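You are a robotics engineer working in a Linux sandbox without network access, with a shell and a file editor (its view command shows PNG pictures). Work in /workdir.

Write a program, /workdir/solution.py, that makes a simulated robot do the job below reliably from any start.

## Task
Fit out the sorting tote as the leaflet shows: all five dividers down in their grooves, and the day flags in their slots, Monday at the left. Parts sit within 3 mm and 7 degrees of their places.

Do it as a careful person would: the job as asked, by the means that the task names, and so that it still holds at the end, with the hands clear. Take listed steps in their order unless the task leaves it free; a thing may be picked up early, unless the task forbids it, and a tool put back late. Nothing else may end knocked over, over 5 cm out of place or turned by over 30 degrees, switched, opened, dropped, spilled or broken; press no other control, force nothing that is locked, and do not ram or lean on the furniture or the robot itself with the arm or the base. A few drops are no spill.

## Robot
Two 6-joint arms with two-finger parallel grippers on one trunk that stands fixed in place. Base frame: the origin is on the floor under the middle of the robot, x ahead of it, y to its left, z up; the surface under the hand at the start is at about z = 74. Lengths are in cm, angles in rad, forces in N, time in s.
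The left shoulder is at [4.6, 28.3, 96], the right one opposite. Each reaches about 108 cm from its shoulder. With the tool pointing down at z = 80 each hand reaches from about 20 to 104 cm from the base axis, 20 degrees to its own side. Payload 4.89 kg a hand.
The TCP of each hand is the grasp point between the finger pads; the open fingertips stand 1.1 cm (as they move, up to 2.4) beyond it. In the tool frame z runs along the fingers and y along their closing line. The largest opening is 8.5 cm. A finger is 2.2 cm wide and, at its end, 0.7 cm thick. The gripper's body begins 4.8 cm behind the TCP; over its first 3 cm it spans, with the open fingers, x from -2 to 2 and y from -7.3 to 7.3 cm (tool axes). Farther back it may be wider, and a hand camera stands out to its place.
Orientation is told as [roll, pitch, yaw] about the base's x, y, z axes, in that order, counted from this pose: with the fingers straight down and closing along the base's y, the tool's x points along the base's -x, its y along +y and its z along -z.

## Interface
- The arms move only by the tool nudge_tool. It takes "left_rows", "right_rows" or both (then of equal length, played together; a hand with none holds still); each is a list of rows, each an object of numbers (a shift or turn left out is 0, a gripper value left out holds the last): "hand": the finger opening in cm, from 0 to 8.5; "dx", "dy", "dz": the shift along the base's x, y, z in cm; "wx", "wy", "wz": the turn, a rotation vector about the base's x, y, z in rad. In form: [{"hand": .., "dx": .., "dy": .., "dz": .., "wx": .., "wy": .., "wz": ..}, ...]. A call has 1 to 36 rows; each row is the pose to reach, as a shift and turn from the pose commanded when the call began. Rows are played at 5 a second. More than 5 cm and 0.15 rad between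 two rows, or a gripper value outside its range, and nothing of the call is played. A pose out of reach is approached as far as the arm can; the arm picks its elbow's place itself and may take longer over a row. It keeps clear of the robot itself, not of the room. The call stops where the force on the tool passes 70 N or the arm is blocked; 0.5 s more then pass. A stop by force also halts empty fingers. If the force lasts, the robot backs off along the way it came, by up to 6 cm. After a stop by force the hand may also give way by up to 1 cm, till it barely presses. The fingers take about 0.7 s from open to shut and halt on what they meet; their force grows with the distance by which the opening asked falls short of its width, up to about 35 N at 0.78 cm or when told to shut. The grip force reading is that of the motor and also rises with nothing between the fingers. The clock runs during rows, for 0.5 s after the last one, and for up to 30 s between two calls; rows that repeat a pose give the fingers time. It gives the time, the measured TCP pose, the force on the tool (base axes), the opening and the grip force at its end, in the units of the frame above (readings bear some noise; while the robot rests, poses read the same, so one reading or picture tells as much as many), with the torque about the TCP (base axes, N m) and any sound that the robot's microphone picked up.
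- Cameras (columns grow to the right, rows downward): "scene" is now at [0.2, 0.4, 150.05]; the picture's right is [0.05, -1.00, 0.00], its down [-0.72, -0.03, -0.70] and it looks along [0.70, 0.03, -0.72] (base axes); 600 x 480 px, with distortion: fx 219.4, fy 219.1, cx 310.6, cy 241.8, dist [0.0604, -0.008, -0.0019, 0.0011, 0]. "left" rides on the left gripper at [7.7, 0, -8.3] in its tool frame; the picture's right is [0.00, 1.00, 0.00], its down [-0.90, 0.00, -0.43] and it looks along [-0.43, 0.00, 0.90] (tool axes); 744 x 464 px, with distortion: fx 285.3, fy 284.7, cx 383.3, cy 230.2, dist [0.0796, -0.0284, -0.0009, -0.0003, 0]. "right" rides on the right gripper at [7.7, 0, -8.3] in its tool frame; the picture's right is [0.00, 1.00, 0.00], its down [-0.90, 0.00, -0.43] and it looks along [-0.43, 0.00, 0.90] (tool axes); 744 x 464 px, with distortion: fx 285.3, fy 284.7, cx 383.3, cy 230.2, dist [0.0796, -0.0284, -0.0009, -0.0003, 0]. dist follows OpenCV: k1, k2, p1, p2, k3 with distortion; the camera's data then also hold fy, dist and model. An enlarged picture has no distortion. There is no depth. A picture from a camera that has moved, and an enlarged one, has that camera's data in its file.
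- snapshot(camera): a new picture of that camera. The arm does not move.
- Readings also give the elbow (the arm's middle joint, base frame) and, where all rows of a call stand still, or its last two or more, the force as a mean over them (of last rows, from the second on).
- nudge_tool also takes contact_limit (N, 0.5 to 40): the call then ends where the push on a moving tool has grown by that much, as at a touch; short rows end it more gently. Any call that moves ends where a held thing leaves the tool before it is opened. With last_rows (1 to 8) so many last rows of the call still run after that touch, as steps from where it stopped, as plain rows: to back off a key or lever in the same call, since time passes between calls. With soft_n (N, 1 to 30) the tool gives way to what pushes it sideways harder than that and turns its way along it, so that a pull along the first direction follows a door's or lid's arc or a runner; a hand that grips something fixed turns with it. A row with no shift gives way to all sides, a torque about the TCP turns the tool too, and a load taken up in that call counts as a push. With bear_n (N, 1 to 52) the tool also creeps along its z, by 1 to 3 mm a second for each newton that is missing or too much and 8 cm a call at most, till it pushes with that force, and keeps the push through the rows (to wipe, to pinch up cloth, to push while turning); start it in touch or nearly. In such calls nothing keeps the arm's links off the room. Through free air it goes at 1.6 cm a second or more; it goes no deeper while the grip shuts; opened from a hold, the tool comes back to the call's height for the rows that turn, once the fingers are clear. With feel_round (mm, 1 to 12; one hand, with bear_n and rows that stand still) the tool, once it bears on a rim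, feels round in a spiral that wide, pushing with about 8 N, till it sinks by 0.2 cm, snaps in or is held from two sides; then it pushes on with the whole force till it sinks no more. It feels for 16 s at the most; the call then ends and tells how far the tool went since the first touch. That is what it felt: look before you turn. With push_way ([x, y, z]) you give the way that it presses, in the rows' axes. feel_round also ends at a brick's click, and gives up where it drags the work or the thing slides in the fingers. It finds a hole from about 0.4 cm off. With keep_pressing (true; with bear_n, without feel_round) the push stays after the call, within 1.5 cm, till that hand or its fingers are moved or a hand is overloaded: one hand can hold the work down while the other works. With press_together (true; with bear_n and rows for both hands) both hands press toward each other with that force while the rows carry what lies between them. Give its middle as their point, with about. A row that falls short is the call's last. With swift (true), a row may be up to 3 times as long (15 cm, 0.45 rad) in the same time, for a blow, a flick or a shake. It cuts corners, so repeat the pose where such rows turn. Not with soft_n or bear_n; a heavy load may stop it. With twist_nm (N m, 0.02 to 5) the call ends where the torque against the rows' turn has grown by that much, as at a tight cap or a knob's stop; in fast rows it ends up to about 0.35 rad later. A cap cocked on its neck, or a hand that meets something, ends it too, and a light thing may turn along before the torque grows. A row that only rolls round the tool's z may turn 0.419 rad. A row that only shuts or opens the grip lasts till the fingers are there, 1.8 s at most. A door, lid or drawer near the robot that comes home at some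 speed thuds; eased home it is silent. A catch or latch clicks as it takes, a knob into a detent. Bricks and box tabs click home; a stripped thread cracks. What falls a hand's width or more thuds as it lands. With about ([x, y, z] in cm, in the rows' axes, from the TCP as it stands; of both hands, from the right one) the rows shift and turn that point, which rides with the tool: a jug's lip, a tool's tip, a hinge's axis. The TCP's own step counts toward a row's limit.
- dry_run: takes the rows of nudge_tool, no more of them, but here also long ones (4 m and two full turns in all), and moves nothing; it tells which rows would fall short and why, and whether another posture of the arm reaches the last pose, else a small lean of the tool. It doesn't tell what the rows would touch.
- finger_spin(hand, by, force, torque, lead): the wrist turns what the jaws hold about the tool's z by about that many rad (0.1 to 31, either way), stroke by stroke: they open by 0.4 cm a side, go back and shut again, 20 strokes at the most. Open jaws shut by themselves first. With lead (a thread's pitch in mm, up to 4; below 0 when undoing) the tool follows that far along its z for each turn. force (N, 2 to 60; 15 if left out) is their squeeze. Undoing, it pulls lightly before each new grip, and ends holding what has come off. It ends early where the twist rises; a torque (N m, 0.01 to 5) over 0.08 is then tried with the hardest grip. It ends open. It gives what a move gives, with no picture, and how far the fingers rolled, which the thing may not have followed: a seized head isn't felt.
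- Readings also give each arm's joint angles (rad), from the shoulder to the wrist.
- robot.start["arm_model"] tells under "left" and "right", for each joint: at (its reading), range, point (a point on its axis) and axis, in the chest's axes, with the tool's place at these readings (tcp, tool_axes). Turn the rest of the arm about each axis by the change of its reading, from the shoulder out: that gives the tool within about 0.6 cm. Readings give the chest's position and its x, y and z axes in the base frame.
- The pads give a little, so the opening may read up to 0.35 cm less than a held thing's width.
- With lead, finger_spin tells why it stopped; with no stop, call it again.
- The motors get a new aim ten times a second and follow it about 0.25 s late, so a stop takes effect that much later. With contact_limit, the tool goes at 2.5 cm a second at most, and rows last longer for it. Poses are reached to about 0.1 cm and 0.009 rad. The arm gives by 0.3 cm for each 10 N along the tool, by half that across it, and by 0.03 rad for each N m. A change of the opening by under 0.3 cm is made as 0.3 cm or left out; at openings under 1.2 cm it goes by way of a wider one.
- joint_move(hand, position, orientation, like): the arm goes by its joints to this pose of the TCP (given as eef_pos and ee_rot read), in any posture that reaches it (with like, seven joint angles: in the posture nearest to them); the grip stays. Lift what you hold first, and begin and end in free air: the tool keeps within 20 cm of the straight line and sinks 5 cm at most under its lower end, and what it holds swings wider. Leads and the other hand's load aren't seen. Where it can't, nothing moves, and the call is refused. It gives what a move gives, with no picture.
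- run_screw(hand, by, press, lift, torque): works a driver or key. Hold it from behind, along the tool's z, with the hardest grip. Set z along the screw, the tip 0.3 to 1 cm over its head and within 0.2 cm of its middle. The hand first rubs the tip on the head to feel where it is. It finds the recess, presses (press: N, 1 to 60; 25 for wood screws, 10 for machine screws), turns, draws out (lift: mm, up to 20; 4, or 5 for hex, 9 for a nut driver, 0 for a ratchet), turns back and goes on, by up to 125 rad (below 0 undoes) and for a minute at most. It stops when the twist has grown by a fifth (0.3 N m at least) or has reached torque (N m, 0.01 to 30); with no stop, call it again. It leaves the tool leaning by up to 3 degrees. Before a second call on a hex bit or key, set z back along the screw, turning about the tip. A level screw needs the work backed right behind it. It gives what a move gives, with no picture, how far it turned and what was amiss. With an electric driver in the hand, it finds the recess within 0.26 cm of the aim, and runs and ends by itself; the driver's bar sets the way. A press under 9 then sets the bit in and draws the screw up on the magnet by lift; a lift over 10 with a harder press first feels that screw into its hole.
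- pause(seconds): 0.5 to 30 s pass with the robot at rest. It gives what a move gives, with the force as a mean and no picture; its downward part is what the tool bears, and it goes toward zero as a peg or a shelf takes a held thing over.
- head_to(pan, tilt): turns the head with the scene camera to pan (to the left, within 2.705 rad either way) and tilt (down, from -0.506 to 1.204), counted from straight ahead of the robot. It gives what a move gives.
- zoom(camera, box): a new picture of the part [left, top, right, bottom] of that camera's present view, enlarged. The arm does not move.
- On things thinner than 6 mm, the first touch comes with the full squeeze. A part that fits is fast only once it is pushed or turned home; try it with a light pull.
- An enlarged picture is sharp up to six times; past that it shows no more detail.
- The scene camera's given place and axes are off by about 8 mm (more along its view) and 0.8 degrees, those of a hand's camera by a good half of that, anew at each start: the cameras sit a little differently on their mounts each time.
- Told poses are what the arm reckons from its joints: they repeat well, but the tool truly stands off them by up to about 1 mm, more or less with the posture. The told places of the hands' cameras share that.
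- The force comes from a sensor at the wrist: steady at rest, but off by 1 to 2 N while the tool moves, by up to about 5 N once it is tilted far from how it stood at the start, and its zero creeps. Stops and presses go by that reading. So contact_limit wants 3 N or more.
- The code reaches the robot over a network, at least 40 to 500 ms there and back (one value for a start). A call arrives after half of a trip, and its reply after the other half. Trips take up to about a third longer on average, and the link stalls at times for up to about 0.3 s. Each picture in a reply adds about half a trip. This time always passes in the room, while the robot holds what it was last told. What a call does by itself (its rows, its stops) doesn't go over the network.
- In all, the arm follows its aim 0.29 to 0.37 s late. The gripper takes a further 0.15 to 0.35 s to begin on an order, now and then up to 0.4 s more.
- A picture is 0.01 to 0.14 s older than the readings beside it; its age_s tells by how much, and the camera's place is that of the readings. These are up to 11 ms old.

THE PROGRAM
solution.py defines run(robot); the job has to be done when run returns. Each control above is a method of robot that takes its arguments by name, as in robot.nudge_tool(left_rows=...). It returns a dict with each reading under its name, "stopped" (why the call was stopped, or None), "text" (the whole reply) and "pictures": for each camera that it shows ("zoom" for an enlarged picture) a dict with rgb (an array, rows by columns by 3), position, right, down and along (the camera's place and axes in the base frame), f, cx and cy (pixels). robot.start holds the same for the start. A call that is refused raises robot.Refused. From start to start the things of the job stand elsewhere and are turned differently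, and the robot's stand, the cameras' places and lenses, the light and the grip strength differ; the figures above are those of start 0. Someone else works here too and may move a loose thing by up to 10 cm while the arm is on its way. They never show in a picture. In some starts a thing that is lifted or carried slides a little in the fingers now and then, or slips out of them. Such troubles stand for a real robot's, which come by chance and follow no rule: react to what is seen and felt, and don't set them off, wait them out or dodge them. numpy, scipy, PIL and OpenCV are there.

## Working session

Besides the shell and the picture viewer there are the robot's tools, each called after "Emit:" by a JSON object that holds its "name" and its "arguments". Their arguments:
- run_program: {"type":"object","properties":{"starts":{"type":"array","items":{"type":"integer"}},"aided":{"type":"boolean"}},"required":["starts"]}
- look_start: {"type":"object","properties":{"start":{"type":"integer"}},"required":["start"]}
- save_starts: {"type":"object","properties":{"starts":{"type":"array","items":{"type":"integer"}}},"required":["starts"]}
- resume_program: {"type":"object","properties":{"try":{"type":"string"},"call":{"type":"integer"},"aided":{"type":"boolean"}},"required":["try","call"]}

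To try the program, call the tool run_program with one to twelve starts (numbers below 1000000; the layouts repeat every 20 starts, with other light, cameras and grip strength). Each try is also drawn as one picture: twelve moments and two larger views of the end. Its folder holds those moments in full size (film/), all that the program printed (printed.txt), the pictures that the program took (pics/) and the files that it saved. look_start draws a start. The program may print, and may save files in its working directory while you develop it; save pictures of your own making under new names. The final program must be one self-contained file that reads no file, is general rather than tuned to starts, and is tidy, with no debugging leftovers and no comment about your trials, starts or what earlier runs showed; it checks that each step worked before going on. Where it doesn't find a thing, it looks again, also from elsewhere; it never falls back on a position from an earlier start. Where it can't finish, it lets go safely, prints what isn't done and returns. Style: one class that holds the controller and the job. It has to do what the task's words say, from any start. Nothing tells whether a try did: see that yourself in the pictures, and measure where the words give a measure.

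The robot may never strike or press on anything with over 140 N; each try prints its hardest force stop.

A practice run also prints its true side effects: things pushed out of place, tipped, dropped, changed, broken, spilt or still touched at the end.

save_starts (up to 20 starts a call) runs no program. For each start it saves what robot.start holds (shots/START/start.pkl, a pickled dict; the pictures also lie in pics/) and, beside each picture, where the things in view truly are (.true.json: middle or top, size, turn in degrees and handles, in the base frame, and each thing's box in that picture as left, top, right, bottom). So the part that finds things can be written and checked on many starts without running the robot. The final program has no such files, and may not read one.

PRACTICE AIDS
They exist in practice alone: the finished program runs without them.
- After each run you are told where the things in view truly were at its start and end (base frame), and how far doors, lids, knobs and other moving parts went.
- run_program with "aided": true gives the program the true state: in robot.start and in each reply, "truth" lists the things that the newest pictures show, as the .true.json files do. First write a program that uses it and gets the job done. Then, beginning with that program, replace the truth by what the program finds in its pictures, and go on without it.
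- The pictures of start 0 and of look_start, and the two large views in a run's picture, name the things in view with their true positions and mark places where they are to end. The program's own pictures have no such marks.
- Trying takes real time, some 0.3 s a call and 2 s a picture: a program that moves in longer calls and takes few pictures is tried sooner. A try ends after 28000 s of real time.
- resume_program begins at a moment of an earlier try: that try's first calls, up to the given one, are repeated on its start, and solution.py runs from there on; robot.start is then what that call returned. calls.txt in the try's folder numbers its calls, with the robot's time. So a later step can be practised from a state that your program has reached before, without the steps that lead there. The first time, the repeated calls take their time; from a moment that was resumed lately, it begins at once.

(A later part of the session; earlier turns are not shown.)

Emit:
{"name": "run_program", "arguments": {"starts": [346,350,351,352,353,354,355,356,357,358,359]}}

```text
start 346: the program ran to its end; ended at 760 s after 347 calls; force stops 0; side effects: none; picture: runs/032_start346/film.png
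truly, at the start (base frame, cm): sorting tote middle [68.3, -11.3, 76.5], turned -98.0 degrees; long divider middle [73.1, 27.5, 77.8], turned 0.0 degrees; short divider middle [73.1, 23.5, 77.8], turned 0.0 degrees; short divider middle [73.1, 19.5, 77.8], turned 0.0 degrees; short divider middle [73.1, 15.5, 77.8], turned 0.0 degrees; short divider middle [73.0, 11.5, 77.8], turned 0.0 degrees; red day flag middle [75.6, -35.6, 77.0], turned -71.0 degrees; orange day flag middle [69.1, -41.2, 77.0], turned -71.0 degrees; yellow day flag middle [77.6, -41.5, 77.0], turned -71.0 degrees; green day flag middle [71.1, -47.0, 77.0], turned -71.0 degrees; purple day flag middle [67.0, -35.4, 77.0], turned -71.0 degrees; divider stand middle [73.1, 19.5, 75.2], turned -90.0 degrees; return label middle [60.9, -64.5, 81.5], turned -90.0 degrees; flag stand middle [72.8, -39.9, 75.1], turned -71.0 degrees; charger box middle [48.3, -64.5, 75.0], turned -94.0 degrees; earphone box middle [38.3, -64.5, 74.9], turned -87.0 degrees
truly, at the end (base frame, cm): sorting tote middle [67.7, -11.0, 76.5], turned -98.0 degrees; long divider middle [66.9, -10.9, 77.4], turned -98.0 degrees; short divider middle [68.2, -1.7, 77.4], turned -8.0 degrees; short divider middle [67.3, -7.8, 77.4], turned -8.0 degrees; short divider middle [65.5, -20.1, 77.4], turned -8.0 degrees; short divider middle [66.5, -14.0, 77.4], turned -8.0 degrees; red day flag middle [76.6, 0.3, 79.7], turned -98.0 degrees; orange day flag middle [75.7, -5.9, 79.7], turned -98.0 degrees; yellow day flag middle [74.8, -12.1, 79.7], turned -98.0 degrees; green day flag middle [73.9, -18.2, 79.7], turned -99.0 degrees; purple day flag middle [73.0, -24.3, 79.7], turned -98.0 degrees; folded orange t-shirt middle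 [48.3, 47.7, 77.0], turned -89.0 degrees; folded orange t-shirt middle [48.9, 48.3, 75.0], turned -91.0 degrees; return label middle [60.9, -64.5, 81.5], turned -90.0 degrees; charger box middle [48.3, -64.5, 75.0], turned -94.0 degrees; earphone box middle [38.3, -64.5, 74.9], turned -87.0 degrees
The tote is fitted out.

start 350: the program ran to its end; ended at 581 s after 341 calls; force stops 0; side effects: none; picture: runs/032_start350/film.png
truly, at the start (base frame, cm): sorting tote middle [66.7, -6.8, 76.5], turned -90.0 degrees; long divider middle [70.1, 33.4, 77.8], turned 1.0 degrees; short divider middle [70.2, 29.4, 77.8], turned 1.0 degrees; short divider middle [70.2, 25.4, 77.8], turned 1.0 degrees; short divider middle [70.3, 21.4, 77.8], turned 1.0 degrees; short divider middle [70.3, 17.4, 77.8], turned 1.0 degrees; red day flag middle [72.2, -31.1, 77.0], turned -82.0 degrees; orange day flag middle [64.8, -35.3, 77.0], turned -82.0 degrees; yellow day flag middle [73.1, -37.2, 77.0], turned -82.0 degrees; green day flag middle [65.6, -41.4, 77.0], turned -82.0 degrees; purple day flag middle [63.9, -29.1, 77.0], turned -82.0 degrees; flag stand middle [68.7, -34.7, 75.1], turned -82.0 degrees; return label middle [55.9, -59.5, 81.5], turned -90.0 degrees; label feeder middle [59.9, -59.5, 77.7], turned -90.0 degrees; charger box middle [43.3, -59.5, 75.0], turned -94.0 degrees; divider stand middle [70.2, 25.4, 75.2], turned -89.0 degrees
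truly, at the end (base frame, cm): sorting tote middle [66.1, -6.6, 76.5], turned -90.0 degrees; long divider middle [65.3, -6.6, 77.4], turned -90.0 degrees; short divider middle [65.3, 2.8, 77.4], turned 0.0 degrees; short divider middle [65.2, -15.9, 77.4], turned 0.0 degrees; short divider middle [65.3, -9.7, 77.4], turned 0.0 degrees; short divider middle [65.3, -3.5, 77.4], turned 0.0 degrees; red day flag middle [73.4, 5.8, 79.7], turned -90.0 degrees; orange day flag middle [73.3, -0.4, 79.7], turned -90.0 degrees; yellow day flag middle [73.3, -6.6, 79.7], turned -90.0 degrees; green day flag middle [73.2, -12.8, 79.7], turned -90.0 degrees; purple day flag middle [73.3, -19.0, 79.7], turned -90.0 degrees; return label middle [55.9, -59.5, 81.5], turned -90.0 degrees; folded orange t-shirt middle [43.3, 52.7, 77.0], turned -89.0 degrees; folded orange t-shirt middle [43.9, 53.3, 75.0], turned -91.0 degrees; label feeder middle [59.9, -59.5, 77.7], turned -90.0 degrees; charger box middle [43.3, -59.5, 75.0], turned -94.0 degrees
The tote is fitted out.

start 351: the program ran to its end; ended at 679 s after 382 calls; force stops 0; side effects: none; picture: runs/032_start351/film.png
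truly, at the start (base frame, cm): sorting tote middle [70.5, 4.0, 76.5], turned -81.0 degrees; long divider middle [75.8, 43.0, 77.8], turned -8.0 degrees; short divider middle [75.2, 39.0, 77.8], turned -8.0 degrees; short divider middle [74.7, 35.0, 77.8], turned -8.0 degrees; short divider middle [74.2, 31.1, 77.8], turned -8.0 degrees; short divider middle [73.6, 27.1, 77.8], turned -8.0 degrees; red day flag middle [72.4, -21.5, 77.0], turned -97.0 degrees; orange day flag middle [64.1, -23.5, 77.0], turned -97.0 degrees; yellow day flag middle [71.6, -27.7, 77.0], turned -97.0 degrees; green day flag middle [63.3, -29.7, 77.0], turned -97.0 degrees; purple day flag middle [64.9, -17.4, 77.0], turned -97.0 degrees; flag stand middle [68.0, -24.1, 75.1], turned -97.0 degrees; divider stand middle [74.7, 35.0, 75.2], turned -98.0 degrees; return label middle [60.9, -49.5, 81.5], turned -90.0 degrees
truly, at the end (base frame, cm): sorting tote middle [69.8, 4.3, 76.5], turned -81.0 degrees; long divider middle [69.0, 4.1, 77.4], turned -81.0 degrees; short divider middle [67.5, 13.3, 77.4], turned 9.0 degrees; short divider middle [68.5, 7.2, 77.4], turned 9.0 degrees; short divider middle [70.5, -5.1, 77.4], turned 9.0 degrees; short divider middle [69.5, 1.1, 77.4], turned 9.0 degrees; red day flag middle [74.9, 17.6, 79.7], turned -81.0 degrees; orange day flag middle [75.9, 11.5, 79.7], turned -81.0 degrees; yellow day flag middle [76.9, 5.4, 79.7], turned -80.0 degrees; green day flag middle [77.9, -0.7, 79.7], turned -81.0 degrees; purple day flag middle [78.9, -6.8, 79.7], turned -80.0 degrees; return label middle [60.9, -49.5, 81.5], turned -90.0 degrees; charger box middle [48.3, -49.5, 75.0], turned -94.0 degrees; earphone box middle [38.3, -49.5, 74.9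], turned -87.0 degrees; label feeder middle [64.9, -49.5, 77.7], turned -90.0 degrees; folded orange t-shirt middle [48.4, 62.7, 77.0], turned -89.0 degrees
The tote is fitted out.

start 352: the program ran to its end; ended at 618 s after 341 calls; force stops 0; side effects: none; picture: runs/032_start352/film.png
truly, at the start (base frame, cm): sorting tote middle [57.9, 3.3, 76.5], turned -84.0 degrees; long divider middle [65.0, 43.7, 77.8], turned -4.0 degrees; short divider middle [64.8, 39.7, 77.8], turned -4.0 degrees; short divider middle [64.5, 35.7, 77.8], turned -4.0 degrees; short divider middle [64.2, 31.7, 77.8], turned -4.0 degrees; short divider middle [63.9, 27.7, 77.8], turned -4.0 degrees; red day flag middle [63.0, -22.8, 77.0], turned -89.0 degrees; orange day flag middle [55.0, -26.1, 77.0], turned -89.0 degrees; yellow day flag middle [63.1, -29.0, 77.0], turned -89.0 degrees; green day flag middle [55.2, -32.3, 77.0], turned -89.0 degrees; purple day flag middle [54.9, -19.9, 77.0], turned -89.0 degrees; flag stand middle [59.0, -26.0, 75.1], turned -89.0 degrees; return label middle [50.9, -49.5, 81.5], turned -90.0 degrees; label feeder middle [54.9, -49.5, 77.7], turned -90.0 degrees; leaflet middle [78.4, -6.7, 88.2], turned -92.0 degrees; divider stand middle [64.5, 35.7, 75.2], turned -94.0 degrees
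truly, at the end (base frame, cm): sorting tote middle [57.1, 3.4, 76.5], turned -84.0 degrees; long divider middle [56.3, 3.3, 77.4], turned -84.0 degrees; short divider middle [55.3, 12.6, 77.4], turned 6.0 degrees; short divider middle [56.6, 0.3, 77.4], turned 6.0 degrees; short divider middle [57.3, -5.9, 77.4], turned 6.0 degrees; short divider middle [55.9, 6.4, 77.4], turned 6.0 degrees; red day flag middle [62.9, 16.5, 79.7], turned -84.0 degrees; orange day flag middle [63.6, 10.4, 79.7], turned -83.0 degrees; yellow day flag middle [64.3, 4.2, 79.7], turned -84.0 degrees; green day flag middle [64.9, -1.9, 79.7], turned -84.0 degrees; purple day flag middle [65.6, -8.1, 79.7], turned -84.0 degrees; return label middle [50.9, -49.5, 81.5], turned -90.0 degrees; label feeder middle [54.9, -49.5, 77.7], turned -90.0 degrees; charger box middle [38.3, -49.5, 75.0], turned -94.0 degrees; folded orange t-shirt middle [38.4, 62.7, 77.0], turned -89.0 degrees; divider stand middle [64.5, 35.7, 75.2], turned -94.0 degrees
The tote is fitted out.

start 353: the program ran to its end; ended at 636 s after 347 calls; force stops 0; side effects: none; picture: runs/032_start353/film.png
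truly, at the start (base frame, cm): sorting tote middle [62.1, -2.0, 76.5], turned -90.0 degrees; long divider middle [70.9, 35.5, 77.8], turned -16.0 degrees; short divider middle [69.8, 31.7, 77.8], turned -16.0 degrees; short divider middle [68.7, 27.9, 77.8], turned -16.0 degrees; short divider middle [67.6, 24.0, 77.8], turned -16.0 degrees; short divider middle [66.4, 20.2, 77.8], turned -16.0 degrees; red day flag middle [68.7, -29.4, 77.0], turned -114.0 degrees; orange day flag middle [60.2, -29.0, 77.0], turned -114.0 degrees; yellow day flag middle [66.2, -35.1, 77.0], turned -114.0 degrees; green day flag middle [57.7, -34.7, 77.0], turned -114.0 degrees; purple day flag middle [62.6, -23.3, 77.0], turned -114.0 degrees; divider stand middle [68.7, 27.9, 75.2], turned -106.0 degrees; flag stand middle [63.8, -30.6, 75.1], turned -114.0 degrees; return label middle [55.9, -54.5, 81.5], turned -90.0 degrees; label feeder middle [59.9, -54.5, 77.7], turned -90.0 degrees; leaflet middle [83.3, -5.8, 88.2], turned -88.0 degrees
truly, at the end (base frame, cm): sorting tote middle [61.3, -1.7, 76.5], turned -90.0 degrees; long divider middle [60.5, -1.7, 77.4], turned -90.0 degrees; short divider middle [60.6, 7.6, 77.4], turned -1.0 degrees; short divider middle [60.5, 1.4, 77.4], turned -1.0 degrees; short divider middle [60.4, -11.0, 77.4], turned 0.0 degrees; short divider middle [60.5, -4.8, 77.4], turned 0.0 degrees; red day flag middle [68.7, 10.6, 79.7], turned -90.0 degrees; orange day flag middle [68.6, 4.4, 79.7], turned -91.0 degrees; yellow day flag middle [68.6, -1.8, 79.7], turned -90.0 degrees; green day flag middle [68.5, -7.9, 79.7], turned -91.0 degrees; purple day flag middle [68.4, -14.1, 79.7], turned -90.0 degrees; return label middle [55.9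, -54.5, 81.5], turned -90.0 degrees; folded orange t-shirt middle [43.3, 57.7, 77.0], turned -89.0 degrees; charger box middle [43.3, -54.5, 75.0], turned -94.0 degrees; label feeder middle [59.9, -54.5, 77.7], turned -90.0 degrees; folded orange t-shirt middle [43.9, 58.3, 75.0], turned -91.0 degrees
The tote is fitted out.

start 354: the program ran to its end; ended at 740 s after 341 calls; force stops 0; side effects: none; picture: runs/032_start354/film.png
truly, at the start (base frame, cm): sorting tote middle [62.2, -12.1, 76.5], turned -92.0 degrees; long divider middle [64.0, 24.2, 77.8], turned 2.0 degrees; short divider middle [64.1, 20.2, 77.8], turned 2.0 degrees; short divider middle [64.2, 16.2, 77.8], turned 2.0 degrees; short divider middle [64.3, 12.2, 77.8], turned 2.0 degrees; short divider middle [64.4, 8.2, 77.8], turned 2.0 degrees; red day flag middle [62.1, -35.8, 77.0], turned -71.0 degrees; orange day flag middle [55.5, -41.4, 77.0], turned -71.0 degrees; yellow day flag middle [64.1, -41.7, 77.0], turned -71.0 degrees; green day flag middle [57.6, -47.3, 77.0], turned -71.0 degrees; purple day flag middle [53.5, -35.5, 77.0], turned -71.0 degrees; flag stand middle [59.3, -40.1, 75.1], turned -71.0 degrees; divider stand middle [64.2, 16.2, 75.2], turned -88.0 degrees; return label middle [50.9, -64.5, 81.5], turned -90.0 degrees; label feeder middle [54.9, -64.5, 77.7], turned -90.0 degrees; leaflet middle [81.7, -12.0, 88.2], turned -90.0 degrees
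truly, at the end (base frame, cm): sorting tote middle [61.6, -11.8, 76.5], turned -92.0 degrees; long divider middle [60.8, -11.8, 77.4], turned -92.0 degrees; short divider middle [60.9, -8.7, 77.4], turned -2.0 degrees; short divider middle [60.6, -21.1, 77.4], turned -2.0 degrees; short divider middle [60.7, -14.9, 77.4], turned -2.0 degrees; short divider middle [61.1, -2.5, 77.4], turned -2.0 degrees; red day flag middle [69.2, 0.4, 79.7], turned -92.0 degrees; orange day flag middle [69.0, -5.8, 79.7], turned -92.0 degrees; yellow day flag middle [68.9, -12.0, 79.7], turned -92.0 degrees; green day flag middle [68.7, -18.1, 79.7], turned -92.0 degrees; purple day flag middle [68.5, -24.4, 79.7], turned -92.0 degrees; folded orange t-shirt middle [38.4, 47.7, 77.0], turned -89.0 degrees; return label middle [50.9, -64.5, 81.5], turned -90.0 degrees; folded orange t-shirt middle [38.9, 48.2, 75.0], turned -91.0 degrees; flag stand middle [59.3, -40.1, 75.1], turned -71.0 degrees; label feeder middle [54.9, -64.5, 77.7], turned -90.0 degrees
The tote is fitted out.

start 355: the program ran to its end; ended at 646 s after 366 calls; force stops 0; side effects: none; picture: runs/032_start355/film.png
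truly, at the start (base frame, cm): sorting tote middle [66.7, -12.3, 76.5], turned -92.0 degrees; long divider middle [68.9, 27.5, 77.8], turned 5.0 degrees; short divider middle [69.2, 23.5, 77.8], turned 5.0 degrees; short divider middle [69.6, 19.5, 77.8], turned 5.0 degrees; short divider middle [70.0, 15.5, 77.8], turned 5.0 degrees; short divider middle [70.3, 11.5, 77.8], turned 5.0 degrees; red day flag middle [63.1, -37.5, 77.0], turned -80.0 degrees; orange day flag middle [55.7, -41.9, 77.0], turned -80.0 degrees; yellow day flag middle [64.1, -43.6, 77.0], turned -80.0 degrees; green day flag middle [56.7, -48.0, 77.0], turned -80.0 degrees; purple day flag middle [54.7, -35.8, 77.0], turned -80.0 degrees; flag stand middle [59.6, -41.3, 75.1], turned -80.0 degrees; return label middle [55.9, -64.5, 81.5], turned -90.0 degrees; label feeder middle [59.9, -64.5, 77.7], turned -90.0 degrees; divider stand middle [69.6, 19.5, 75.2], turned -85.0 degrees; charger box middle [43.3, -64.5, 75.0], turned -94.0 degrees
truly, at the end (base frame, cm): sorting tote middle [65.9, -12.1, 76.5], turned -92.0 degrees; long divider middle [65.1, -12.0, 77.4], turned -92.0 degrees; short divider middle [65.4, -2.7, 77.4], turned -2.0 degrees; short divider middle [65.2, -8.9, 77.4], turned -2.0 degrees; short divider middle [65.0, -15.1, 77.4], turned -2.0 degrees; short divider middle [64.7, -21.3, 77.4], turned -2.0 degrees; red day flag middle [73.6, 0.1, 79.7], turned -93.0 degrees; orange day flag middle [73.4, -6.1, 79.7], turned -92.0 degrees; yellow day flag middle [73.1, -12.4, 79.7], turned -92.0 degrees; green day flag middle [72.9, -18.5, 79.7], turned -92.0 degrees; purple day flag middle [72.6, -24.7, 79.7], turned -92.0 degrees; folded orange t-shirt middle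 [43.4, 47.7, 77.0], turned -89.0 degrees; folded orange t-shirt middle [43.9, 48.2, 75.0], turned -91.0 degrees; return label middle [55.9, -64.5, 81.5], turned -90.0 degrees; flag stand middle [59.6, -41.3, 75.1], turned -80.0 degrees; label feeder middle [59.9, -64.5, 77.7], turned -90.0 degrees
The tote is fitted out.

start 356: the program ran to its end; ended at 797 s after 349 calls; force stops 0; side effects: none; picture: runs/032_start356/film.png
truly, at the start (base frame, cm): sorting tote middle [63.7, 1.7, 76.5], turned -100.0 degrees; long divider middle [72.2, 38.8, 77.8], turned 9.0 degrees; short divider middle [72.9, 34.9, 77.8], turned 9.0 degrees; short divider middle [73.5, 30.9, 77.8], turned 9.0 degrees; short divider middle [74.1, 27.0, 77.8], turned 9.0 degrees; short divider middle [74.7, 23.0, 77.8], turned 9.0 degrees; red day flag middle [71.5, -24.0, 77.0], turned -70.0 degrees; orange day flag middle [65.0, -29.6, 77.0], turned -70.0 degrees; yellow day flag middle [73.6, -29.8, 77.0], turned -70.0 degrees; green day flag middle [67.1, -35.4, 77.0], turned -70.0 degrees; purple day flag middle [62.9, -23.7, 77.0], turned -70.0 degrees; flag stand middle [68.8, -28.2, 75.1], turned -70.0 degrees; divider stand middle [73.5, 30.9, 75.2], turned -81.0 degrees; return label middle [55.9, -54.5, 81.5], turned -90.0 degrees; leaflet middle [86.1, -5.2, 88.2], turned -90.0 degrees; label feeder middle [59.9, -54.5, 77.7], turned -90.0 degrees
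truly, at the end (base frame, cm): sorting tote middle [63.0, 2.1, 76.5], turned -100.0 degrees; long divider middle [62.2, 2.2, 77.4], turned -100.0 degrees; short divider middle [63.8, 11.4, 77.4], turned -11.0 degrees; short divider middle [62.8, 5.3, 77.4], turned -10.0 degrees; short divider middle [60.5, -6.9, 77.4], turned -10.0 degrees; short divider middle [61.7, -0.8, 77.4], turned -10.0 degrees; red day flag middle [72.3, 13.0, 79.7], turned -100.0 degrees; orange day flag middle [71.2, 6.9, 79.7], turned -100.0 degrees; yellow day flag middle [70.1, 0.8, 79.7], turned -100.0 degrees; green day flag middle [69.0, -5.3, 79.7], turned -101.0 degrees; purple day flag middle [67.9, -11.4, 79.7], turned -100.0 degrees; return label middle [55.9, -54.5, 81.5], turned -90.0 degrees; folded orange t-shirt middle [43.4, 57.7, 77.0], turned -89.0 degrees; label feeder middle [59.9, -54.5, 77.7], turned -90.0 degrees; charger box middle [43.3, -54.5, 75.0], turned -94.0 degrees; folded orange t-shirt middle [43.9, 58.2, 75.0], turned -91.0 degrees
The tote is fitted out.

start 357: the program ran to its end; ended at 614 s after 343 calls; force stops 0; side effects: none; picture: runs/032_start357/film.png
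truly, at the start (base frame, cm): sorting tote middle [60.6, -6.0, 76.5], turned -97.0 degrees; long divider middle [67.9, 34.0, 77.8], turned 4.0 degrees; short divider middle [68.1, 30.0, 77.8], turned 4.0 degrees; short divider middle [68.4, 26.1, 77.8], turned 4.0 degrees; short divider middle [68.6, 22.1, 77.8], turned 4.0 degrees; short divider middle [68.8, 18.1, 77.8], turned 4.0 degrees; red day flag middle [66.7, -33.3, 77.0], turned -96.0 degrees; orange day flag middle [58.5, -35.5, 77.0], turned -96.0 degrees; yellow day flag middle [66.1, -39.5, 77.0], turned -96.0 degrees; green day flag middle [57.8, -41.7, 77.0], turned -96.0 degrees; purple day flag middle [59.1, -29.4, 77.0], turned -96.0 degrees; divider stand middle [68.4, 26.1, 75.2], turned -86.0 degrees; flag stand middle [62.4, -36.0, 75.1], turned -96.0 degrees; return label middle [50.9, -59.5, 81.5], turned -90.0 degrees; label feeder middle [54.9, -59.5, 77.7], turned -90.0 degrees; leaflet middle [80.3, -11.3, 88.2], turned -92.0 degrees
truly, at the end (base frame, cm): sorting tote middle [59.8, -5.7, 76.5], turned -96.0 degrees; long divider middle [59.0, -5.7, 77.4], turned -96.0 degrees; short divider middle [60.0, 3.6, 77.4], turned -7.0 degrees; short divider middle [59.3, -2.6, 77.4], turned -7.0 degrees; short divider middle [58.6, -8.8, 77.4], turned -6.0 degrees; short divider middle [57.9, -14.9, 77.4], turned -6.0 degrees; red day flag middle [68.3, 5.7, 79.7], turned -96.0 degrees; orange day flag middle [67.6, -0.4, 79.7], turned -96.0 degrees; yellow day flag middle [66.9, -6.5, 79.7], turned -96.0 degrees; green day flag middle [66.2, -12.7, 79.7], turned -97.0 degrees; purple day flag middle [65.5, -18.8, 79.7], turned -97.0 degrees; return label middle [50.9, -59.5,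 81.5], turned -90.0 degrees; folded orange t-shirt middle [38.4, 52.7, 77.0], turned -89.0 degrees; label feeder middle [54.9, -59.5, 77.7], turned -90.0 degrees; folded orange t-shirt middle [38.9, 53.2, 75.0], turned -91.0 degrees; charger box middle [38.3, -59.5, 75.0], turned -94.0 degrees
The tote is fitted out.

start 358: the program ran to its end; ended at 798 s after 438 calls; force stops 0; side effects: none; picture: runs/032_start358/film.png
truly, at the start (base frame, cm): sorting tote middle [65.3, -4.2, 76.5], turned -95.0 degrees; long divider middle [69.3, 34.0, 77.8], turned 0.0 degrees; short divider middle [69.3, 30.0, 77.8], turned 0.0 degrees; short divider middle [69.3, 26.0, 77.8], turned 0.0 degrees; short divider middle [69.3, 22.0, 77.8], turned 0.0 degrees; short divider middle [69.3, 18.0, 77.8], turned 0.0 degrees; red day flag middle [69.0, -29.3, 77.0], turned -95.0 degrees; orange day flag middle [60.8, -31.7, 77.0], turned -95.0 degrees; yellow day flag middle [68.5, -35.4, 77.0], turned -95.0 degrees; green day flag middle [60.3, -37.8, 77.0], turned -95.0 degrees; purple day flag middle [61.3, -25.5, 77.0], turned -95.0 degrees; flag stand middle [64.8, -32.0, 75.1], turned -95.0 degrees; divider stand middle [69.3, 26.0, 75.2], turned -90.0 degrees; return label middle [55.9, -59.5, 81.5], turned -90.0 degrees; leaflet middle [86.3, -9.3, 88.2], turned -89.0 degrees; label feeder middle [59.9, -59.5, 77.7], turned -90.0 degrees
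truly, at the end (base frame, cm): sorting tote middle [64.5, -3.9, 76.5], turned -95.0 degrees; long divider middle [63.7, -3.9, 77.4], turned -95.0 degrees; short divider middle [64.5, 5.4, 77.4], turned -5.0 degrees; short divider middle [64.0, -0.8, 77.4], turned -5.0 degrees; short divider middle [63.4, -6.9, 77.4], turned -5.0 degrees; short divider middle [62.9, -13.1, 77.4], turned -5.0 degrees; red day flag middle [72.8, 7.8, 79.7], turned -95.0 degrees; orange day flag middle [72.3, 1.6, 79.7], turned -95.0 degrees; yellow day flag middle [71.7, -4.5, 79.7], turned -95.0 degrees; green day flag middle [71.1, -10.7, 79.7], turned -95.0 degrees; purple day flag middle [70.6, -16.9, 79.7], turned -95.0 degrees; return label middle [55.9, -59.5, 81.5], turned -90.0 degrees; folded orange t-shirt middle [43.4, 52.7, 77.0], turned -89.0 degrees; folded orange t-shirt middle [43.9, 53.2, 75.0], turned -91.0 degrees; label feeder middle [59.9, -59.5, 77.7], turned -90.0 degrees; charger box middle [43.3, -59.5, 75.0], turned -94.0 degrees
The tote is fitted out.

start 359: the program ran to its end; ended at 649 s after 344 calls; force stops 0; side effects: none; picture: runs/032_start359/film.png
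truly, at the start (base frame, cm): sorting tote middle [67.2, 9.8, 76.5], turned -89.0 degrees; long divider middle [70.5, 46.4, 77.8], turned -9.0 degrees; short divider middle [69.9, 42.5, 77.8], turned -9.0 degrees; short divider middle [69.3, 38.5, 77.8], turned -9.0 degrees; short divider middle [68.7, 34.6, 77.8], turned -9.0 degrees; short divider middle [68.0, 30.6, 77.8], turned -9.0 degrees; red day flag middle [66.7, -17.3, 77.0], turned -96.0 degrees; orange day flag middle [58.4, -19.5, 77.0], turned -96.0 degrees; yellow day flag middle [66.0, -23.5, 77.0], turned -96.0 degrees; green day flag middle [57.7, -25.7, 77.0], turned -96.0 degrees; purple day flag middle [59.1, -13.4, 77.0], turned -96.0 degrees; flag stand middle [62.4, -20.0, 75.1], turned -96.0 degrees; divider stand middle [69.3, 38.5, 75.2], turned -99.0 degrees; return label middle [55.9, -44.5, 81.5], turned -90.0 degrees; label feeder middle [59.9, -44.5, 77.7], turned -90.0 degrees; charger box middle [43.3, -44.5, 75.0], turned -94.0 degrees
truly, at the end (base frame, cm): sorting tote middle [66.3, 9.9, 76.5], turned -89.0 degrees; long divider middle [65.5, 9.9, 77.4], turned -89.0 degrees; short divider middle [65.5, 13.0, 77.4], turned 1.0 degrees; short divider middle [65.4, 19.2, 77.4], turned 1.0 degrees; short divider middle [65.5, 6.8, 77.4], turned 1.0 degrees; short divider middle [65.6, 0.6, 77.4], turned 1.0 degrees; red day flag middle [73.4, 22.4, 79.7], turned -89.0 degrees; orange day flag middle [73.5, 16.2, 79.7], turned -89.0 degrees; yellow day flag middle [73.5, 10.0, 79.7], turned -89.0 degrees; green day flag middle [73.6, 3.8, 79.7], turned -89.0 degrees; purple day flag middle [73.7, -2.4, 79.7], turned -89.0 degrees; return label middle [55.9, -44.5, 81.5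], turned -90.0 degrees; charger box middle [43.3, -44.5, 75.0], turned -94.0 degrees; label feeder middle [59.9, -44.5, 77.7], turned -90.0 degrees; brown mailer left inner wall middle [42.3, -57.5, 74.1], turned to 0.0 degrees (shut 90.0, open 0.0); earphone box middle [33.3, -44.5, 74.9], turned -87.0 degrees
truly, parts that move: brown mailer left inner wall turns from 90 (shut) to 0 (open) degrees: 0 at the start, 0 to 0 on the way, 0 at the end
The tote is fitted out.
```

Emit:
{"name": "run_program", "arguments": {"starts": [460,461,462,463,464,465,466,467,468,469]}}

```text
start 460: the program ran to its end; ended at 756 s after 341 calls; force stops 0; side effects: none; picture: runs/033_start460/film.png
truly, at the start (base frame, cm): sorting tote middle [70.7, -1.7, 76.5], turned -91.0 degrees; long divider middle [73.9, 37.3, 77.8], turned -11.0 degrees; short divider middle [73.1, 33.4, 77.8], turned -11.0 degrees; short divider middle [72.3, 29.5, 77.8], turned -11.0 degrees; short divider middle [71.6, 25.6, 77.8], turned -11.0 degrees; short divider middle [70.8, 21.6, 77.8], turned -11.0 degrees; red day flag middle [70.3, -29.2, 77.0], turned -93.0 degrees; orange day flag middle [62.2, -31.8, 77.0], turned -93.0 degrees; yellow day flag middle [70.0, -35.4, 77.0], turned -93.0 degrees; green day flag middle [61.8, -38.0, 77.0], turned -93.0 degrees; purple day flag middle [62.5, -25.6, 77.0], turned -93.0 degrees; flag stand middle [66.2, -32.0, 75.1], turned -93.0 degrees; return label middle [60.9, -54.5, 81.5], turned -90.0 degrees; label feeder middle [64.9, -54.5, 77.7], turned -90.0 degrees; charger box middle [48.3, -54.5, 75.0], turned -94.0 degrees; divider stand middle [72.3, 29.5, 75.2], turned -101.0 degrees
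truly, at the end (base frame, cm): sorting tote middle [70.0, -1.4, 76.5], turned -91.0 degrees; long divider middle [69.2, -1.4, 77.4], turned -91.0 degrees; short divider middle [69.4, 7.9, 77.4], turned -1.0 degrees; short divider middle [69.3, 1.7, 77.4], turned -1.0 degrees; short divider middle [69.1, -4.5, 77.4], turned -1.0 degrees; short divider middle [69.0, -10.7, 77.4], turned -1.0 degrees; red day flag middle [77.5, 10.8, 79.7], turned -91.0 degrees; orange day flag middle [77.4, 4.6, 79.7], turned -91.0 degrees; yellow day flag middle [77.2, -1.5, 79.7], turned -91.0 degrees; green day flag middle [77.1, -7.8, 79.7], turned -91.0 degrees; purple day flag middle [77.0, -13.9, 79.7], turned -91.0 degrees; return label middle [60.9, -54.5, 81.5], turned -90.0 degrees; folded orange t-shirt middle [48.3, 57.7, 77.0], turned -89.0 degrees; charger box middle [48.3, -54.5, 75.0], turned -94.0 degrees; folded orange t-shirt middle [48.9, 58.3, 75.0], turned -91.0 degrees; earphone box middle [38.3, -54.5, 74.9], turned -87.0 degrees
The tote is fitted out.

start 461: the program ran to its end; ended at 657 s after 343 calls; force stops 0; side effects: none; picture: runs/033_start461/film.png
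truly, at the start (base frame, cm): sorting tote middle [64.9, 5.1, 76.5], turned -95.0 degrees; long divider middle [77.6, 44.0, 77.8], turned 1.0 degrees; short divider middle [77.7, 40.0, 77.8], turned 1.0 degrees; short divider middle [77.7, 36.0, 77.8], turned 1.0 degrees; short divider middle [77.8, 32.0, 77.8], turned 1.0 degrees; short divider middle [77.8, 28.0, 77.8], turned 1.0 degrees; red day flag middle [61.8, -19.9, 77.0], turned -91.0 degrees; orange day flag middle [53.8, -22.8, 77.0], turned -91.0 degrees; yellow day flag middle [61.7, -26.1, 77.0], turned -91.0 degrees; green day flag middle [53.6, -29.0, 77.0], turned -91.0 degrees; purple day flag middle [53.9, -16.6, 77.0], turned -91.0 degrees; divider stand middle [77.7, 36.0, 75.2], turned -89.0 degrees; flag stand middle [57.8, -22.9, 75.1], turned -91.0 degrees; return label middle [55.9, -49.5, 81.5], turned -90.0 degrees; label feeder middle [59.9, -49.5, 77.7], turned -90.0 degrees; leaflet middle [85.0, 3.4, 88.2], turned -91.0 degrees
truly, at the end (base frame, cm): sorting tote middle [64.1, 5.3, 76.5], turned -95.0 degrees; long divider middle [63.3, 5.3, 77.4], turned -95.0 degrees; short divider middle [64.2, 14.6, 77.4], turned -5.0 degrees; short divider middle [63.6, 8.4, 77.4], turned -5.0 degrees; short divider middle [62.5, -3.9, 77.4], turned -5.0 degrees; short divider middle [63.0, 2.3, 77.4], turned -5.0 degrees; red day flag middle [72.4, 16.9, 79.7], turned -95.0 degrees; orange day flag middle [71.9, 10.8, 79.7], turned -95.0 degrees; yellow day flag middle [71.3, 4.6, 79.7], turned -95.0 degrees; green day flag middle [70.7, -1.6, 79.7], turned -95.0 degrees; purple day flag middle [70.1, -7.7, 79.7], turned -95.0 degrees; return label middle [55.9, -49.5, 81.5], turned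 -90.0 degrees; label feeder middle [59.9, -49.5, 77.7], turned -90.0 degrees; charger box middle [43.3, -49.5, 75.0], turned -94.0 degrees; folded orange t-shirt middle [43.4, 62.7, 77.0], turned -89.0 degrees; earphone box middle [33.3, -49.5, 74.9], turned -87.0 degrees
The tote is fitted out.

start 462: the program ran to its end; ended at 608 s after 341 calls; force stops 0; side effects: none; picture: runs/033_start462/film.png
truly, at the start (base frame, cm): sorting tote middle [62.2, 9.1, 76.5], turned -97.0 degrees; long divider middle [68.9, 49.2, 77.8], turned 1.0 degrees; short divider middle [68.9, 45.2, 77.8], turned 1.0 degrees; short divider middle [69.0, 41.2, 77.8], turned 1.0 degrees; short divider middle [69.1, 37.2, 77.8], turned 1.0 degrees; short divider middle [69.2, 33.2, 77.8], turned 1.0 degrees; red day flag middle [69.7, -19.3, 77.0], turned -94.0 degrees; orange day flag middle [61.5, -21.8, 77.0], turned -94.0 degrees; yellow day flag middle [69.3, -25.5, 77.0], turned -94.0 degrees; green day flag middle [61.1, -28.0, 77.0], turned -94.0 degrees; purple day flag middle [62.0, -15.7, 77.0], turned -94.0 degrees; divider stand middle [69.0, 41.2, 75.2], turned -89.0 degrees; leaflet middle [81.7, 8.0, 88.2], turned -90.0 degrees; flag stand middle [65.5, -22.1, 75.1], turned -94.0 degrees; return label middle [50.9, -44.5, 81.5], turned -90.0 degrees; label feeder middle [54.9, -44.5, 77.7], turned -90.0 degrees
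truly, at the end (base frame, cm): sorting tote middle [61.5, 9.3, 76.5], turned -97.0 degrees; long divider middle [60.6, 9.4, 77.4], turned -97.0 degrees; short divider middle [61.8, 18.6, 77.4], turned -7.0 degrees; short divider middle [61.0, 12.5, 77.4], turned -7.0 degrees; short divider middle [60.3, 6.3, 77.4], turned -7.0 degrees; short divider middle [59.5, 0.1, 77.4], turned -7.0 degrees; red day flag middle [70.1, 20.7, 79.7], turned -97.0 degrees; orange day flag middle [69.4, 14.5, 79.7], turned -97.0 degrees; yellow day flag middle [68.6, 8.4, 79.7], turned -97.0 degrees; green day flag middle [67.9, 2.2, 79.7], turned -97.0 degrees; purple day flag middle [67.1, -3.9, 79.7], turned -97.0 degrees; return label middle [50.9, -44.5, 81.5], turned -90.0 degrees; label feeder middle [54.9, -44.5, 77.7], turned -90.0 degrees; charger box middle [38.3, -44.5, 75.0], turned -94.0 degrees; brown mailer left inner wall middle [37.3, -57.5, 74.1], turned to 0.0 degrees (shut 90.0, open 0.0); brown mailer left wall top middle [37.3, -61.1, 74.1], turned to 0.0 degrees (shut 90.0, open 0.0)
truly, parts that move: brown mailer left inner wall turns from 90 (shut) to 0 (open) degrees: 0 at the start, 0 to 0 on the way, 0 at the end; brown mailer left wall top turns from 90 (shut) to 0 (open) degrees: 0 at the start, 0 to 0 on the way, 0 at the end
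The tote is fitted out.

start 463: the program ran to its end; ended at 756 s after 402 calls; force stops 0; side effects: none; picture: runs/033_start463/film.png
truly, at the start (base frame, cm): sorting tote middle [64.8, -1.2, 76.5], turned -89.0 degrees; long divider middle [70.4, 37.4, 77.8], turned -2.0 degrees; short divider middle [70.2, 33.4, 77.8], turned -2.0 degrees; short divider middle [70.1, 29.4, 77.8], turned -2.0 degrees; short divider middle [69.9, 25.4, 77.8], turned -2.0 degrees; short divider middle [69.8, 21.4, 77.8], turned -2.0 degrees; red day flag middle [65.3, -25.5, 77.0], turned -59.0 degrees; orange day flag middle [60.0, -32.3, 77.0], turned -59.0 degrees; yellow day flag middle [68.5, -30.8, 77.0], turned -59.0 degrees; green day flag middle [63.2, -37.6, 77.0], turned -59.0 degrees; purple day flag middle [56.8, -27.0, 77.0], turned -59.0 degrees; flag stand middle [63.5, -30.2, 75.1], turned -59.0 degrees; divider stand middle [70.1, 29.4, 75.2], turned -92.0 degrees; return label middle [55.9, -54.5, 81.5], turned -90.0 degrees; label feeder middle [59.9, -54.5, 77.7], turned -90.0 degrees; leaflet middle [85.7, -9.9, 88.2], turned -89.0 degrees
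truly, at the end (base frame, cm): sorting tote middle [64.1, -1.0, 76.5], turned -89.0 degrees; long divider middle [63.3, -1.0, 77.4], turned -89.0 degrees; short divider middle [63.1, 8.3, 77.4], turned 1.0 degrees; short divider middle [63.2, 2.1, 77.4], turned 1.0 degrees; short divider middle [63.3, -4.1, 77.4], turned 1.0 degrees; short divider middle [63.4, -10.3, 77.4], turned 1.0 degrees; red day flag middle [71.0, 11.5, 79.7], turned -89.0 degrees; orange day flag middle [71.2, 5.3, 79.7], turned -89.0 degrees; yellow day flag middle [71.3, -0.8, 79.7], turned -89.0 degrees; green day flag middle [71.4, -7.0, 79.7], turned -89.0 degrees; purple day flag middle [71.5, -13.2, 79.7], turned -89.0 degrees; return label middle [55.9, -54.5, 81.5], turned -90.0 degrees; folded orange t-shirt middle [43.4, 57.7, 77.0], turned -89.0 degrees; label feeder middle [59.9, -54.5, 77.7], turned -90.0 degrees; charger box middle [43.3, -54.5, 75.0], turned -94.0 degrees; folded orange t-shirt middle [43.9, 58.2, 75.0], turned -91.0 degrees
The tote is fitted out.

start 464: the program ran to its end; ended at 590 s after 348 calls; force stops 0; side effects: none; picture: runs/033_start464/film.png
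truly, at the start (base frame, cm): sorting tote middle [58.7, 3.0, 76.5], turned -84.0 degrees; long divider middle [64.3, 43.0, 77.8], turned -8.0 degrees; short divider middle [63.8, 39.0, 77.8], turned -8.0 degrees; short divider middle [63.2, 35.1, 77.8], turned -8.0 degrees; short divider middle [62.7, 31.1, 77.8], turned -8.0 degrees; short divider middle [62.2, 27.1, 77.8], turned -8.0 degrees; red day flag middle [67.8, -24.4, 77.0], turned -88.0 degrees; orange day flag middle [59.9, -27.8, 77.0], turned -88.0 degrees; yellow day flag middle [68.0, -30.6, 77.0], turned -88.0 degrees; green day flag middle [60.2, -34.0, 77.0], turned -88.0 degrees; purple day flag middle [59.7, -21.6, 77.0], turned -88.0 degrees; flag stand middle [63.9, -27.6, 75.1], turned -88.0 degrees; divider stand middle [63.2, 35.1, 75.2], turned -98.0 degrees; return label middle [50.9, -49.5, 81.5], turned -90.0 degrees; label feeder middle [54.9, -49.5, 77.7], turned -90.0 degrees; leaflet middle [79.0, 0.6, 88.2], turned -91.0 degrees
truly, at the end (base frame, cm): sorting tote middle [58.0, 3.1, 76.5], turned -84.0 degrees; long divider middle [57.2, 3.1, 77.4], turned -84.0 degrees; short divider middle [56.3, 12.3, 77.4], turned 5.0 degrees; short divider middle [56.9, 6.1, 77.4], turned 5.0 degrees; short divider middle [57.5, 0.0, 77.4], turned 6.0 degrees; short divider middle [58.1, -6.2, 77.4], turned 6.0 degrees; red day flag middle [64.0, 16.1, 79.7], turned -85.0 degrees; orange day flag middle [64.6, 10.0, 79.7], turned -84.0 degrees; yellow day flag middle [65.2, 3.9, 79.7], turned -84.0 degrees; green day flag middle [65.8, -2.3, 79.7], turned -84.0 degrees; purple day flag middle [66.4, -8.5, 79.7], turned -85.0 degrees; return label middle [50.9, -49.5, 81.5], turned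 -90.0 degrees; label feeder middle [54.9, -49.5, 77.7], turned -90.0 degrees; charger box middle [38.3, -49.5, 75.0], turned -94.0 degrees; folded orange t-shirt middle [38.4, 62.7, 77.0], turned -89.0 degrees; divider stand middle [63.2, 35.1, 75.2], turned -98.0 degrees
The tote is fitted out.

start 465: the program ran to its end; ended at 595 s after 343 calls; force stops 0; side effects: none; picture: runs/033_start465/film.png
truly, at the start (base frame, cm): sorting tote middle [56.3, 5.7, 76.5], turned -87.0 degrees; long divider middle [66.1, 44.6, 77.8], turned -5.0 degrees; short divider middle [65.8, 40.6, 77.8], turned -5.0 degrees; short divider middle [65.4, 36.6, 77.8], turned -5.0 degrees; short divider middle [65.0, 32.6, 77.8], turned -5.0 degrees; short divider middle [64.6, 28.6, 77.8], turned -5.0 degrees; red day flag middle [61.3, -21.1, 77.0], turned -59.0 degrees; orange day flag middle [56.0, -27.9, 77.0], turned -59.0 degrees; yellow day flag middle [64.5, -26.4, 77.0], turned -59.0 degrees; green day flag middle [59.2, -33.2, 77.0], turned -59.0 degrees; purple day flag middle [52.8, -22.5, 77.0], turned -59.0 degrees; flag stand middle [59.4, -25.8, 75.1], turned -59.0 degrees; leaflet middle [79.9, -4.2, 88.2], turned -85.0 degrees; divider stand middle [65.4, 36.6, 75.2], turned -95.0 degrees; return label middle [50.9, -49.5, 81.5], turned -90.0 degrees; label feeder middle [54.9, -49.5, 77.7], turned -90.0 degrees
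truly, at the end (base frame, cm): sorting tote middle [55.5, 5.9, 76.5], turned -88.0 degrees; long divider middle [54.7, 5.8, 77.4], turned -88.0 degrees; short divider middle [54.4, 15.1, 77.4], turned 2.0 degrees; short divider middle [54.6, 8.9, 77.4], turned 2.0 degrees; short divider middle [54.9, 2.7, 77.4], turned 3.0 degrees; short divider middle [55.2, -3.5, 77.4], turned 3.0 degrees; red day flag middle [62.2, 18.6, 79.7], turned -88.0 degrees; orange day flag middle [62.5, 12.4, 79.7], turned -88.0 degrees; yellow day flag middle [62.8, 6.1, 79.7], turned -88.0 degrees; green day flag middle [63.0, 0.0, 79.7], turned -88.0 degrees; purple day flag middle [63.3, -6.2, 79.7], turned -88.0 degrees; return label middle [50.9, -49.5, 81.5], turned -90.0 degrees; label feeder middle [54.9, -49.5, 77.7], turned -90.0 degrees; charger box middle [38.3, -49.5, 75.0], turned -94.0 degrees; folded orange t-shirt middle [38.4, 62.7, 77.0], turned -89.0 degrees; folded orange t-shirt middle [38.9, 63.2, 75.0], turned -91.0 degrees
truly, parts that move: brown mailer left inner wall turns from 90 (shut) to 0 (open) degrees: 0 at the start, 0 to 0 on the way, 0 at the end
The tote is fitted out.

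start 466: the program ran to its end; ended at 647 s after 348 calls; force stops 0; side effects: none; picture: runs/033_start466/film.png
truly, at the start (base frame, cm): sorting tote middle [68.3, -11.3, 76.5], turned -98.0 degrees; long divider middle [73.1, 27.5, 77.8], turned 0.0 degrees; short divider middle [73.1, 23.5, 77.8], turned 0.0 degrees; short divider middle [73.1, 19.5, 77.8], turned 0.0 degrees; short divider middle [73.1, 15.5, 77.8], turned 0.0 degrees; short divider middle [73.0, 11.5, 77.8], turned 0.0 degrees; red day flag middle [75.6, -35.6, 77.0], turned -71.0 degrees; orange day flag middle [69.1, -41.2, 77.0], turned -71.0 degrees; yellow day flag middle [77.6, -41.5, 77.0], turned -71.0 degrees; green day flag middle [71.1, -47.0, 77.0], turned -71.0 degrees; purple day flag middle [67.0, -35.4, 77.0], turned -71.0 degrees; divider stand middle [73.1, 19.5, 75.2], turned -90.0 degrees; flag stand middle [72.8, -39.9, 75.1], turned -71.0 degrees; return label middle [60.9, -64.5, 81.5], turned -90.0 degrees; folded orange t-shirt middle [48.3, 47.7, 77.0], turned -89.0 degrees; folded orange t-shirt middle [48.9, 48.3, 75.0], turned -91.0 degrees
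truly, at the end (base frame, cm): sorting tote middle [67.6, -10.9, 76.5], turned -98.0 degrees; long divider middle [66.8, -10.8, 77.4], turned -98.0 degrees; short divider middle [68.2, -1.6, 77.4], turned -9.0 degrees; short divider middle [67.3, -7.7, 77.4], turned -9.0 degrees; short divider middle [65.5, -20.0, 77.4], turned -8.0 degrees; short divider middle [66.4, -13.9, 77.4], turned -8.0 degrees; red day flag middle [76.6, 0.3, 79.7], turned -98.0 degrees; orange day flag middle [75.7, -5.9, 79.7], turned -99.0 degrees; yellow day flag middle [74.8, -12.0, 79.7], turned -98.0 degrees; green day flag middle [73.9, -18.2, 79.7], turned -98.0 degrees; purple day flag middle [73.0, -24.2, 79.7], turned -98.0 degrees; folded orange t-shirt middle [48.3, 47.7, 77.0], turned -89.0 degrees; folded orange t-shirt middle [48.9, 48.3, 75.0], turned -91.0 degrees; return label middle [60.9, -64.5, 81.5], turned -90.0 degrees; charger box middle [48.3, -64.5, 75.0], turned -94.0 degrees; earphone box middle [38.3, -64.5, 74.9], turned -87.0 degrees
The tote is fitted out.

start 467: the program ran to its end; ended at 692 s after 372 calls; force stops 0; side effects: none; picture: runs/033_start467/film.png
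truly, at the start (base frame, cm): sorting tote middle [68.9, -4.6, 76.5], turned -104.0 degrees; long divider middle [75.2, 35.0, 77.8], turned 0.0 degrees; short divider middle [75.2, 31.0, 77.8], turned 0.0 degrees; short divider middle [75.2, 27.0, 77.8], turned 0.0 degrees; short divider middle [75.1, 23.0, 77.8], turned 0.0 degrees; short divider middle [75.1, 19.0, 77.8], turned 0.0 degrees; red day flag middle [79.5, -31.1, 77.0], turned -94.0 degrees; orange day flag middle [71.3, -33.6, 77.0], turned -94.0 degrees; yellow day flag middle [79.1, -37.3, 77.0], turned -94.0 degrees; green day flag middle [70.9, -39.8, 77.0], turned -94.0 degrees; purple day flag middle [71.7, -27.4, 77.0], turned -94.0 degrees; divider stand middle [75.2, 27.0, 75.2], turned -90.0 degrees; return label middle [60.9, -59.5, 81.5], turned -90.0 degrees; folded orange t-shirt middle [48.4, 52.7, 77.0], turned -89.0 degrees; folded orange t-shirt middle [48.9, 53.2, 75.0], turned -91.0 degrees; flag stand middle [75.3, -33.9, 75.1], turned -94.0 degrees
truly, at the end (base frame, cm): sorting tote middle [68.4, -4.1, 76.5], turned -104.0 degrees; long divider middle [67.6, -3.9, 77.4], turned -104.0 degrees; short divider middle [69.9, 5.1, 77.4], turned -14.0 degrees; short divider middle [68.3, -0.9, 77.4], turned -14.0 degrees; short divider middle [66.8, -7.0, 77.4], turned -14.0 degrees; short divider middle [65.4, -13.0, 77.4], turned -14.0 degrees; red day flag middle [78.4, 6.2, 79.7], turned -104.0 degrees; orange day flag middle [76.9, 0.2, 79.7], turned -104.0 degrees; yellow day flag middle [75.4, -5.9, 79.7], turned -104.0 degrees; green day flag middle [73.9, -11.9, 79.7], turned -104.0 degrees; purple day flag middle [72.5, -17.9, 79.7], turned -104.0 degrees; folded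 orange t-shirt middle [48.4, 52.7, 77.0], turned -89.0 degrees; folded orange t-shirt middle [48.9, 53.2, 75.0], turned -91.0 degrees; return label middle [60.9, -59.5, 81.5], turned -90.0 degrees; charger box middle [48.3, -59.5, 75.0], turned -94.0 degrees; earphone box middle [38.3, -59.5, 74.9], turned -87.0 degrees
The tote is fitted out.

start 468: the program ran to its end; ended at 672 s after 349 calls; force stops 0; side effects: none; picture: runs/033_start468/film.png
truly, at the start (base frame, cm): sorting tote middle [64.9, -6.6, 76.5], turned -92.0 degrees; long divider middle [68.3, 29.3, 77.8], turned -1.0 degrees; short divider middle [68.2, 25.3, 77.8], turned -1.0 degrees; short divider middle [68.1, 21.3, 77.8], turned -1.0 degrees; short divider middle [68.0, 17.3, 77.8], turned -1.0 degrees; short divider middle [67.9, 13.3, 77.8], turned -1.0 degrees; red day flag middle [64.7, -34.3, 77.0], turned -95.0 degrees; orange day flag middle [56.5, -36.7, 77.0], turned -95.0 degrees; yellow day flag middle [64.2, -40.5, 77.0], turned -95.0 degrees; green day flag middle [56.0, -42.9, 77.0], turned -95.0 degrees; purple day flag middle [57.0, -30.6, 77.0], turned -95.0 degrees; flag stand middle [60.5, -37.1, 75.1], turned -95.0 degrees; divider stand middle [68.1, 21.3, 75.2], turned -91.0 degrees; return label middle [55.9, -59.5, 81.5], turned -90.0 degrees; leaflet middle [85.9, -0.4, 88.2], turned -91.0 degrees; label feeder middle [59.9, -59.5, 77.7], turned -90.0 degrees
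truly, at the end (base frame, cm): sorting tote middle [64.1, -6.3, 76.5], turned -92.0 degrees; long divider middle [63.3, -6.3, 77.4], turned -92.0 degrees; short divider middle [63.2, -9.4, 77.4], turned -2.0 degrees; short divider middle [63.0, -15.6, 77.4], turned -2.0 degrees; short divider middle [63.6, 3.1, 77.4], turned -2.0 degrees; short divider middle [63.4, -3.2, 77.4], turned -2.0 degrees; red day flag middle [71.8, 5.8, 79.7], turned -92.0 degrees; orange day flag middle [71.6, -0.3, 79.7], turned -92.0 degrees; yellow day flag middle [71.4, -6.5, 79.7], turned -92.0 degrees; green day flag middle [71.1, -12.7, 79.7], turned -92.0 degrees; purple day flag middle [70.9, -18.9, 79.7], turned -92.0 degrees; return label middle [55.9, -59.5, 81.5], turned -90.0 degrees; folded orange t-shirt middle [43.3, 52.7, 77.0], turned -89.0 degrees; folded orange t-shirt middle [43.9, 53.3, 75.0], turned -91.0 degrees; charger box middle [43.3, -59.5, 75.0], turned -94.0 degrees; label feeder middle [59.9, -59.5, 77.7], turned -90.0 degrees
The tote is fitted out.

start 469: the program ran to its end; ended at 748 s after 349 calls; force stops 0; side effects: none; picture: runs/033_start469/film.png
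truly, at the start (base frame, cm): sorting tote middle [59.5, 5.1, 76.5], turned -81.0 degrees; long divider middle [67.8, 44.6, 77.8], turned -4.0 degrees; short divider middle [67.6, 40.6, 77.8], turned -4.0 degrees; short divider middle [67.3, 36.6, 77.8], turned -4.0 degrees; short divider middle [67.0, 32.6, 77.8], turned -4.0 degrees; short divider middle [66.8, 28.6, 77.8], turned -4.0 degrees; red day flag middle [61.2, -23.1, 77.0], turned -110.0 degrees; orange day flag middle [52.6, -23.3, 77.0], turned -110.0 degrees; yellow day flag middle [59.1, -29.0, 77.0], turned -110.0 degrees; green day flag middle [50.5, -29.2, 77.0], turned -110.0 degrees; purple day flag middle [54.7, -17.5, 77.0], turned -110.0 degrees; flag stand middle [56.3, -24.7, 75.1], turned -110.0 degrees; divider stand middle [67.3, 36.6, 75.2], turned -94.0 degrees; return label middle [50.9, -49.5, 81.5], turned -90.0 degrees; label feeder middle [54.9, -49.5, 77.7], turned -90.0 degrees; leaflet middle [81.7, 3.0, 88.2], turned -90.0 degrees
truly, at the end (base frame, cm): sorting tote middle [58.8, 5.2, 76.5], turned -81.0 degrees; long divider middle [58.0, 5.0, 77.4], turned -81.0 degrees; short divider middle [56.5, 14.2, 77.4], turned 9.0 degrees; short divider middle [57.5, 8.1, 77.4], turned 9.0 degrees; short divider middle [59.4, -4.1, 77.4], turned 9.0 degrees; short divider middle [58.5, 2.0, 77.4], turned 9.0 degrees; red day flag middle [64.0, 18.5, 79.7], turned -81.0 degrees; orange day flag middle [64.9, 12.4, 79.7], turned -81.0 degrees; yellow day flag middle [65.9, 6.3, 79.7], turned -81.0 degrees; green day flag middle [66.9, 0.2, 79.7], turned -81.0 degrees; purple day flag middle [67.9, -5.9, 79.7], turned -81.0 degrees; return label middle [50.9, -49.5, 81.5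], turned -90.0 degrees; label feeder middle [54.9, -49.5, 77.7], turned -90.0 degrees; charger box middle [38.3, -49.5, 75.0], turned -94.0 degrees; folded orange t-shirt middle [38.4, 62.7, 77.0], turned -89.0 degrees; folded orange t-shirt middle [38.9, 63.2, 75.0], turned -91.0 degrees
The tote is fitted out.
```

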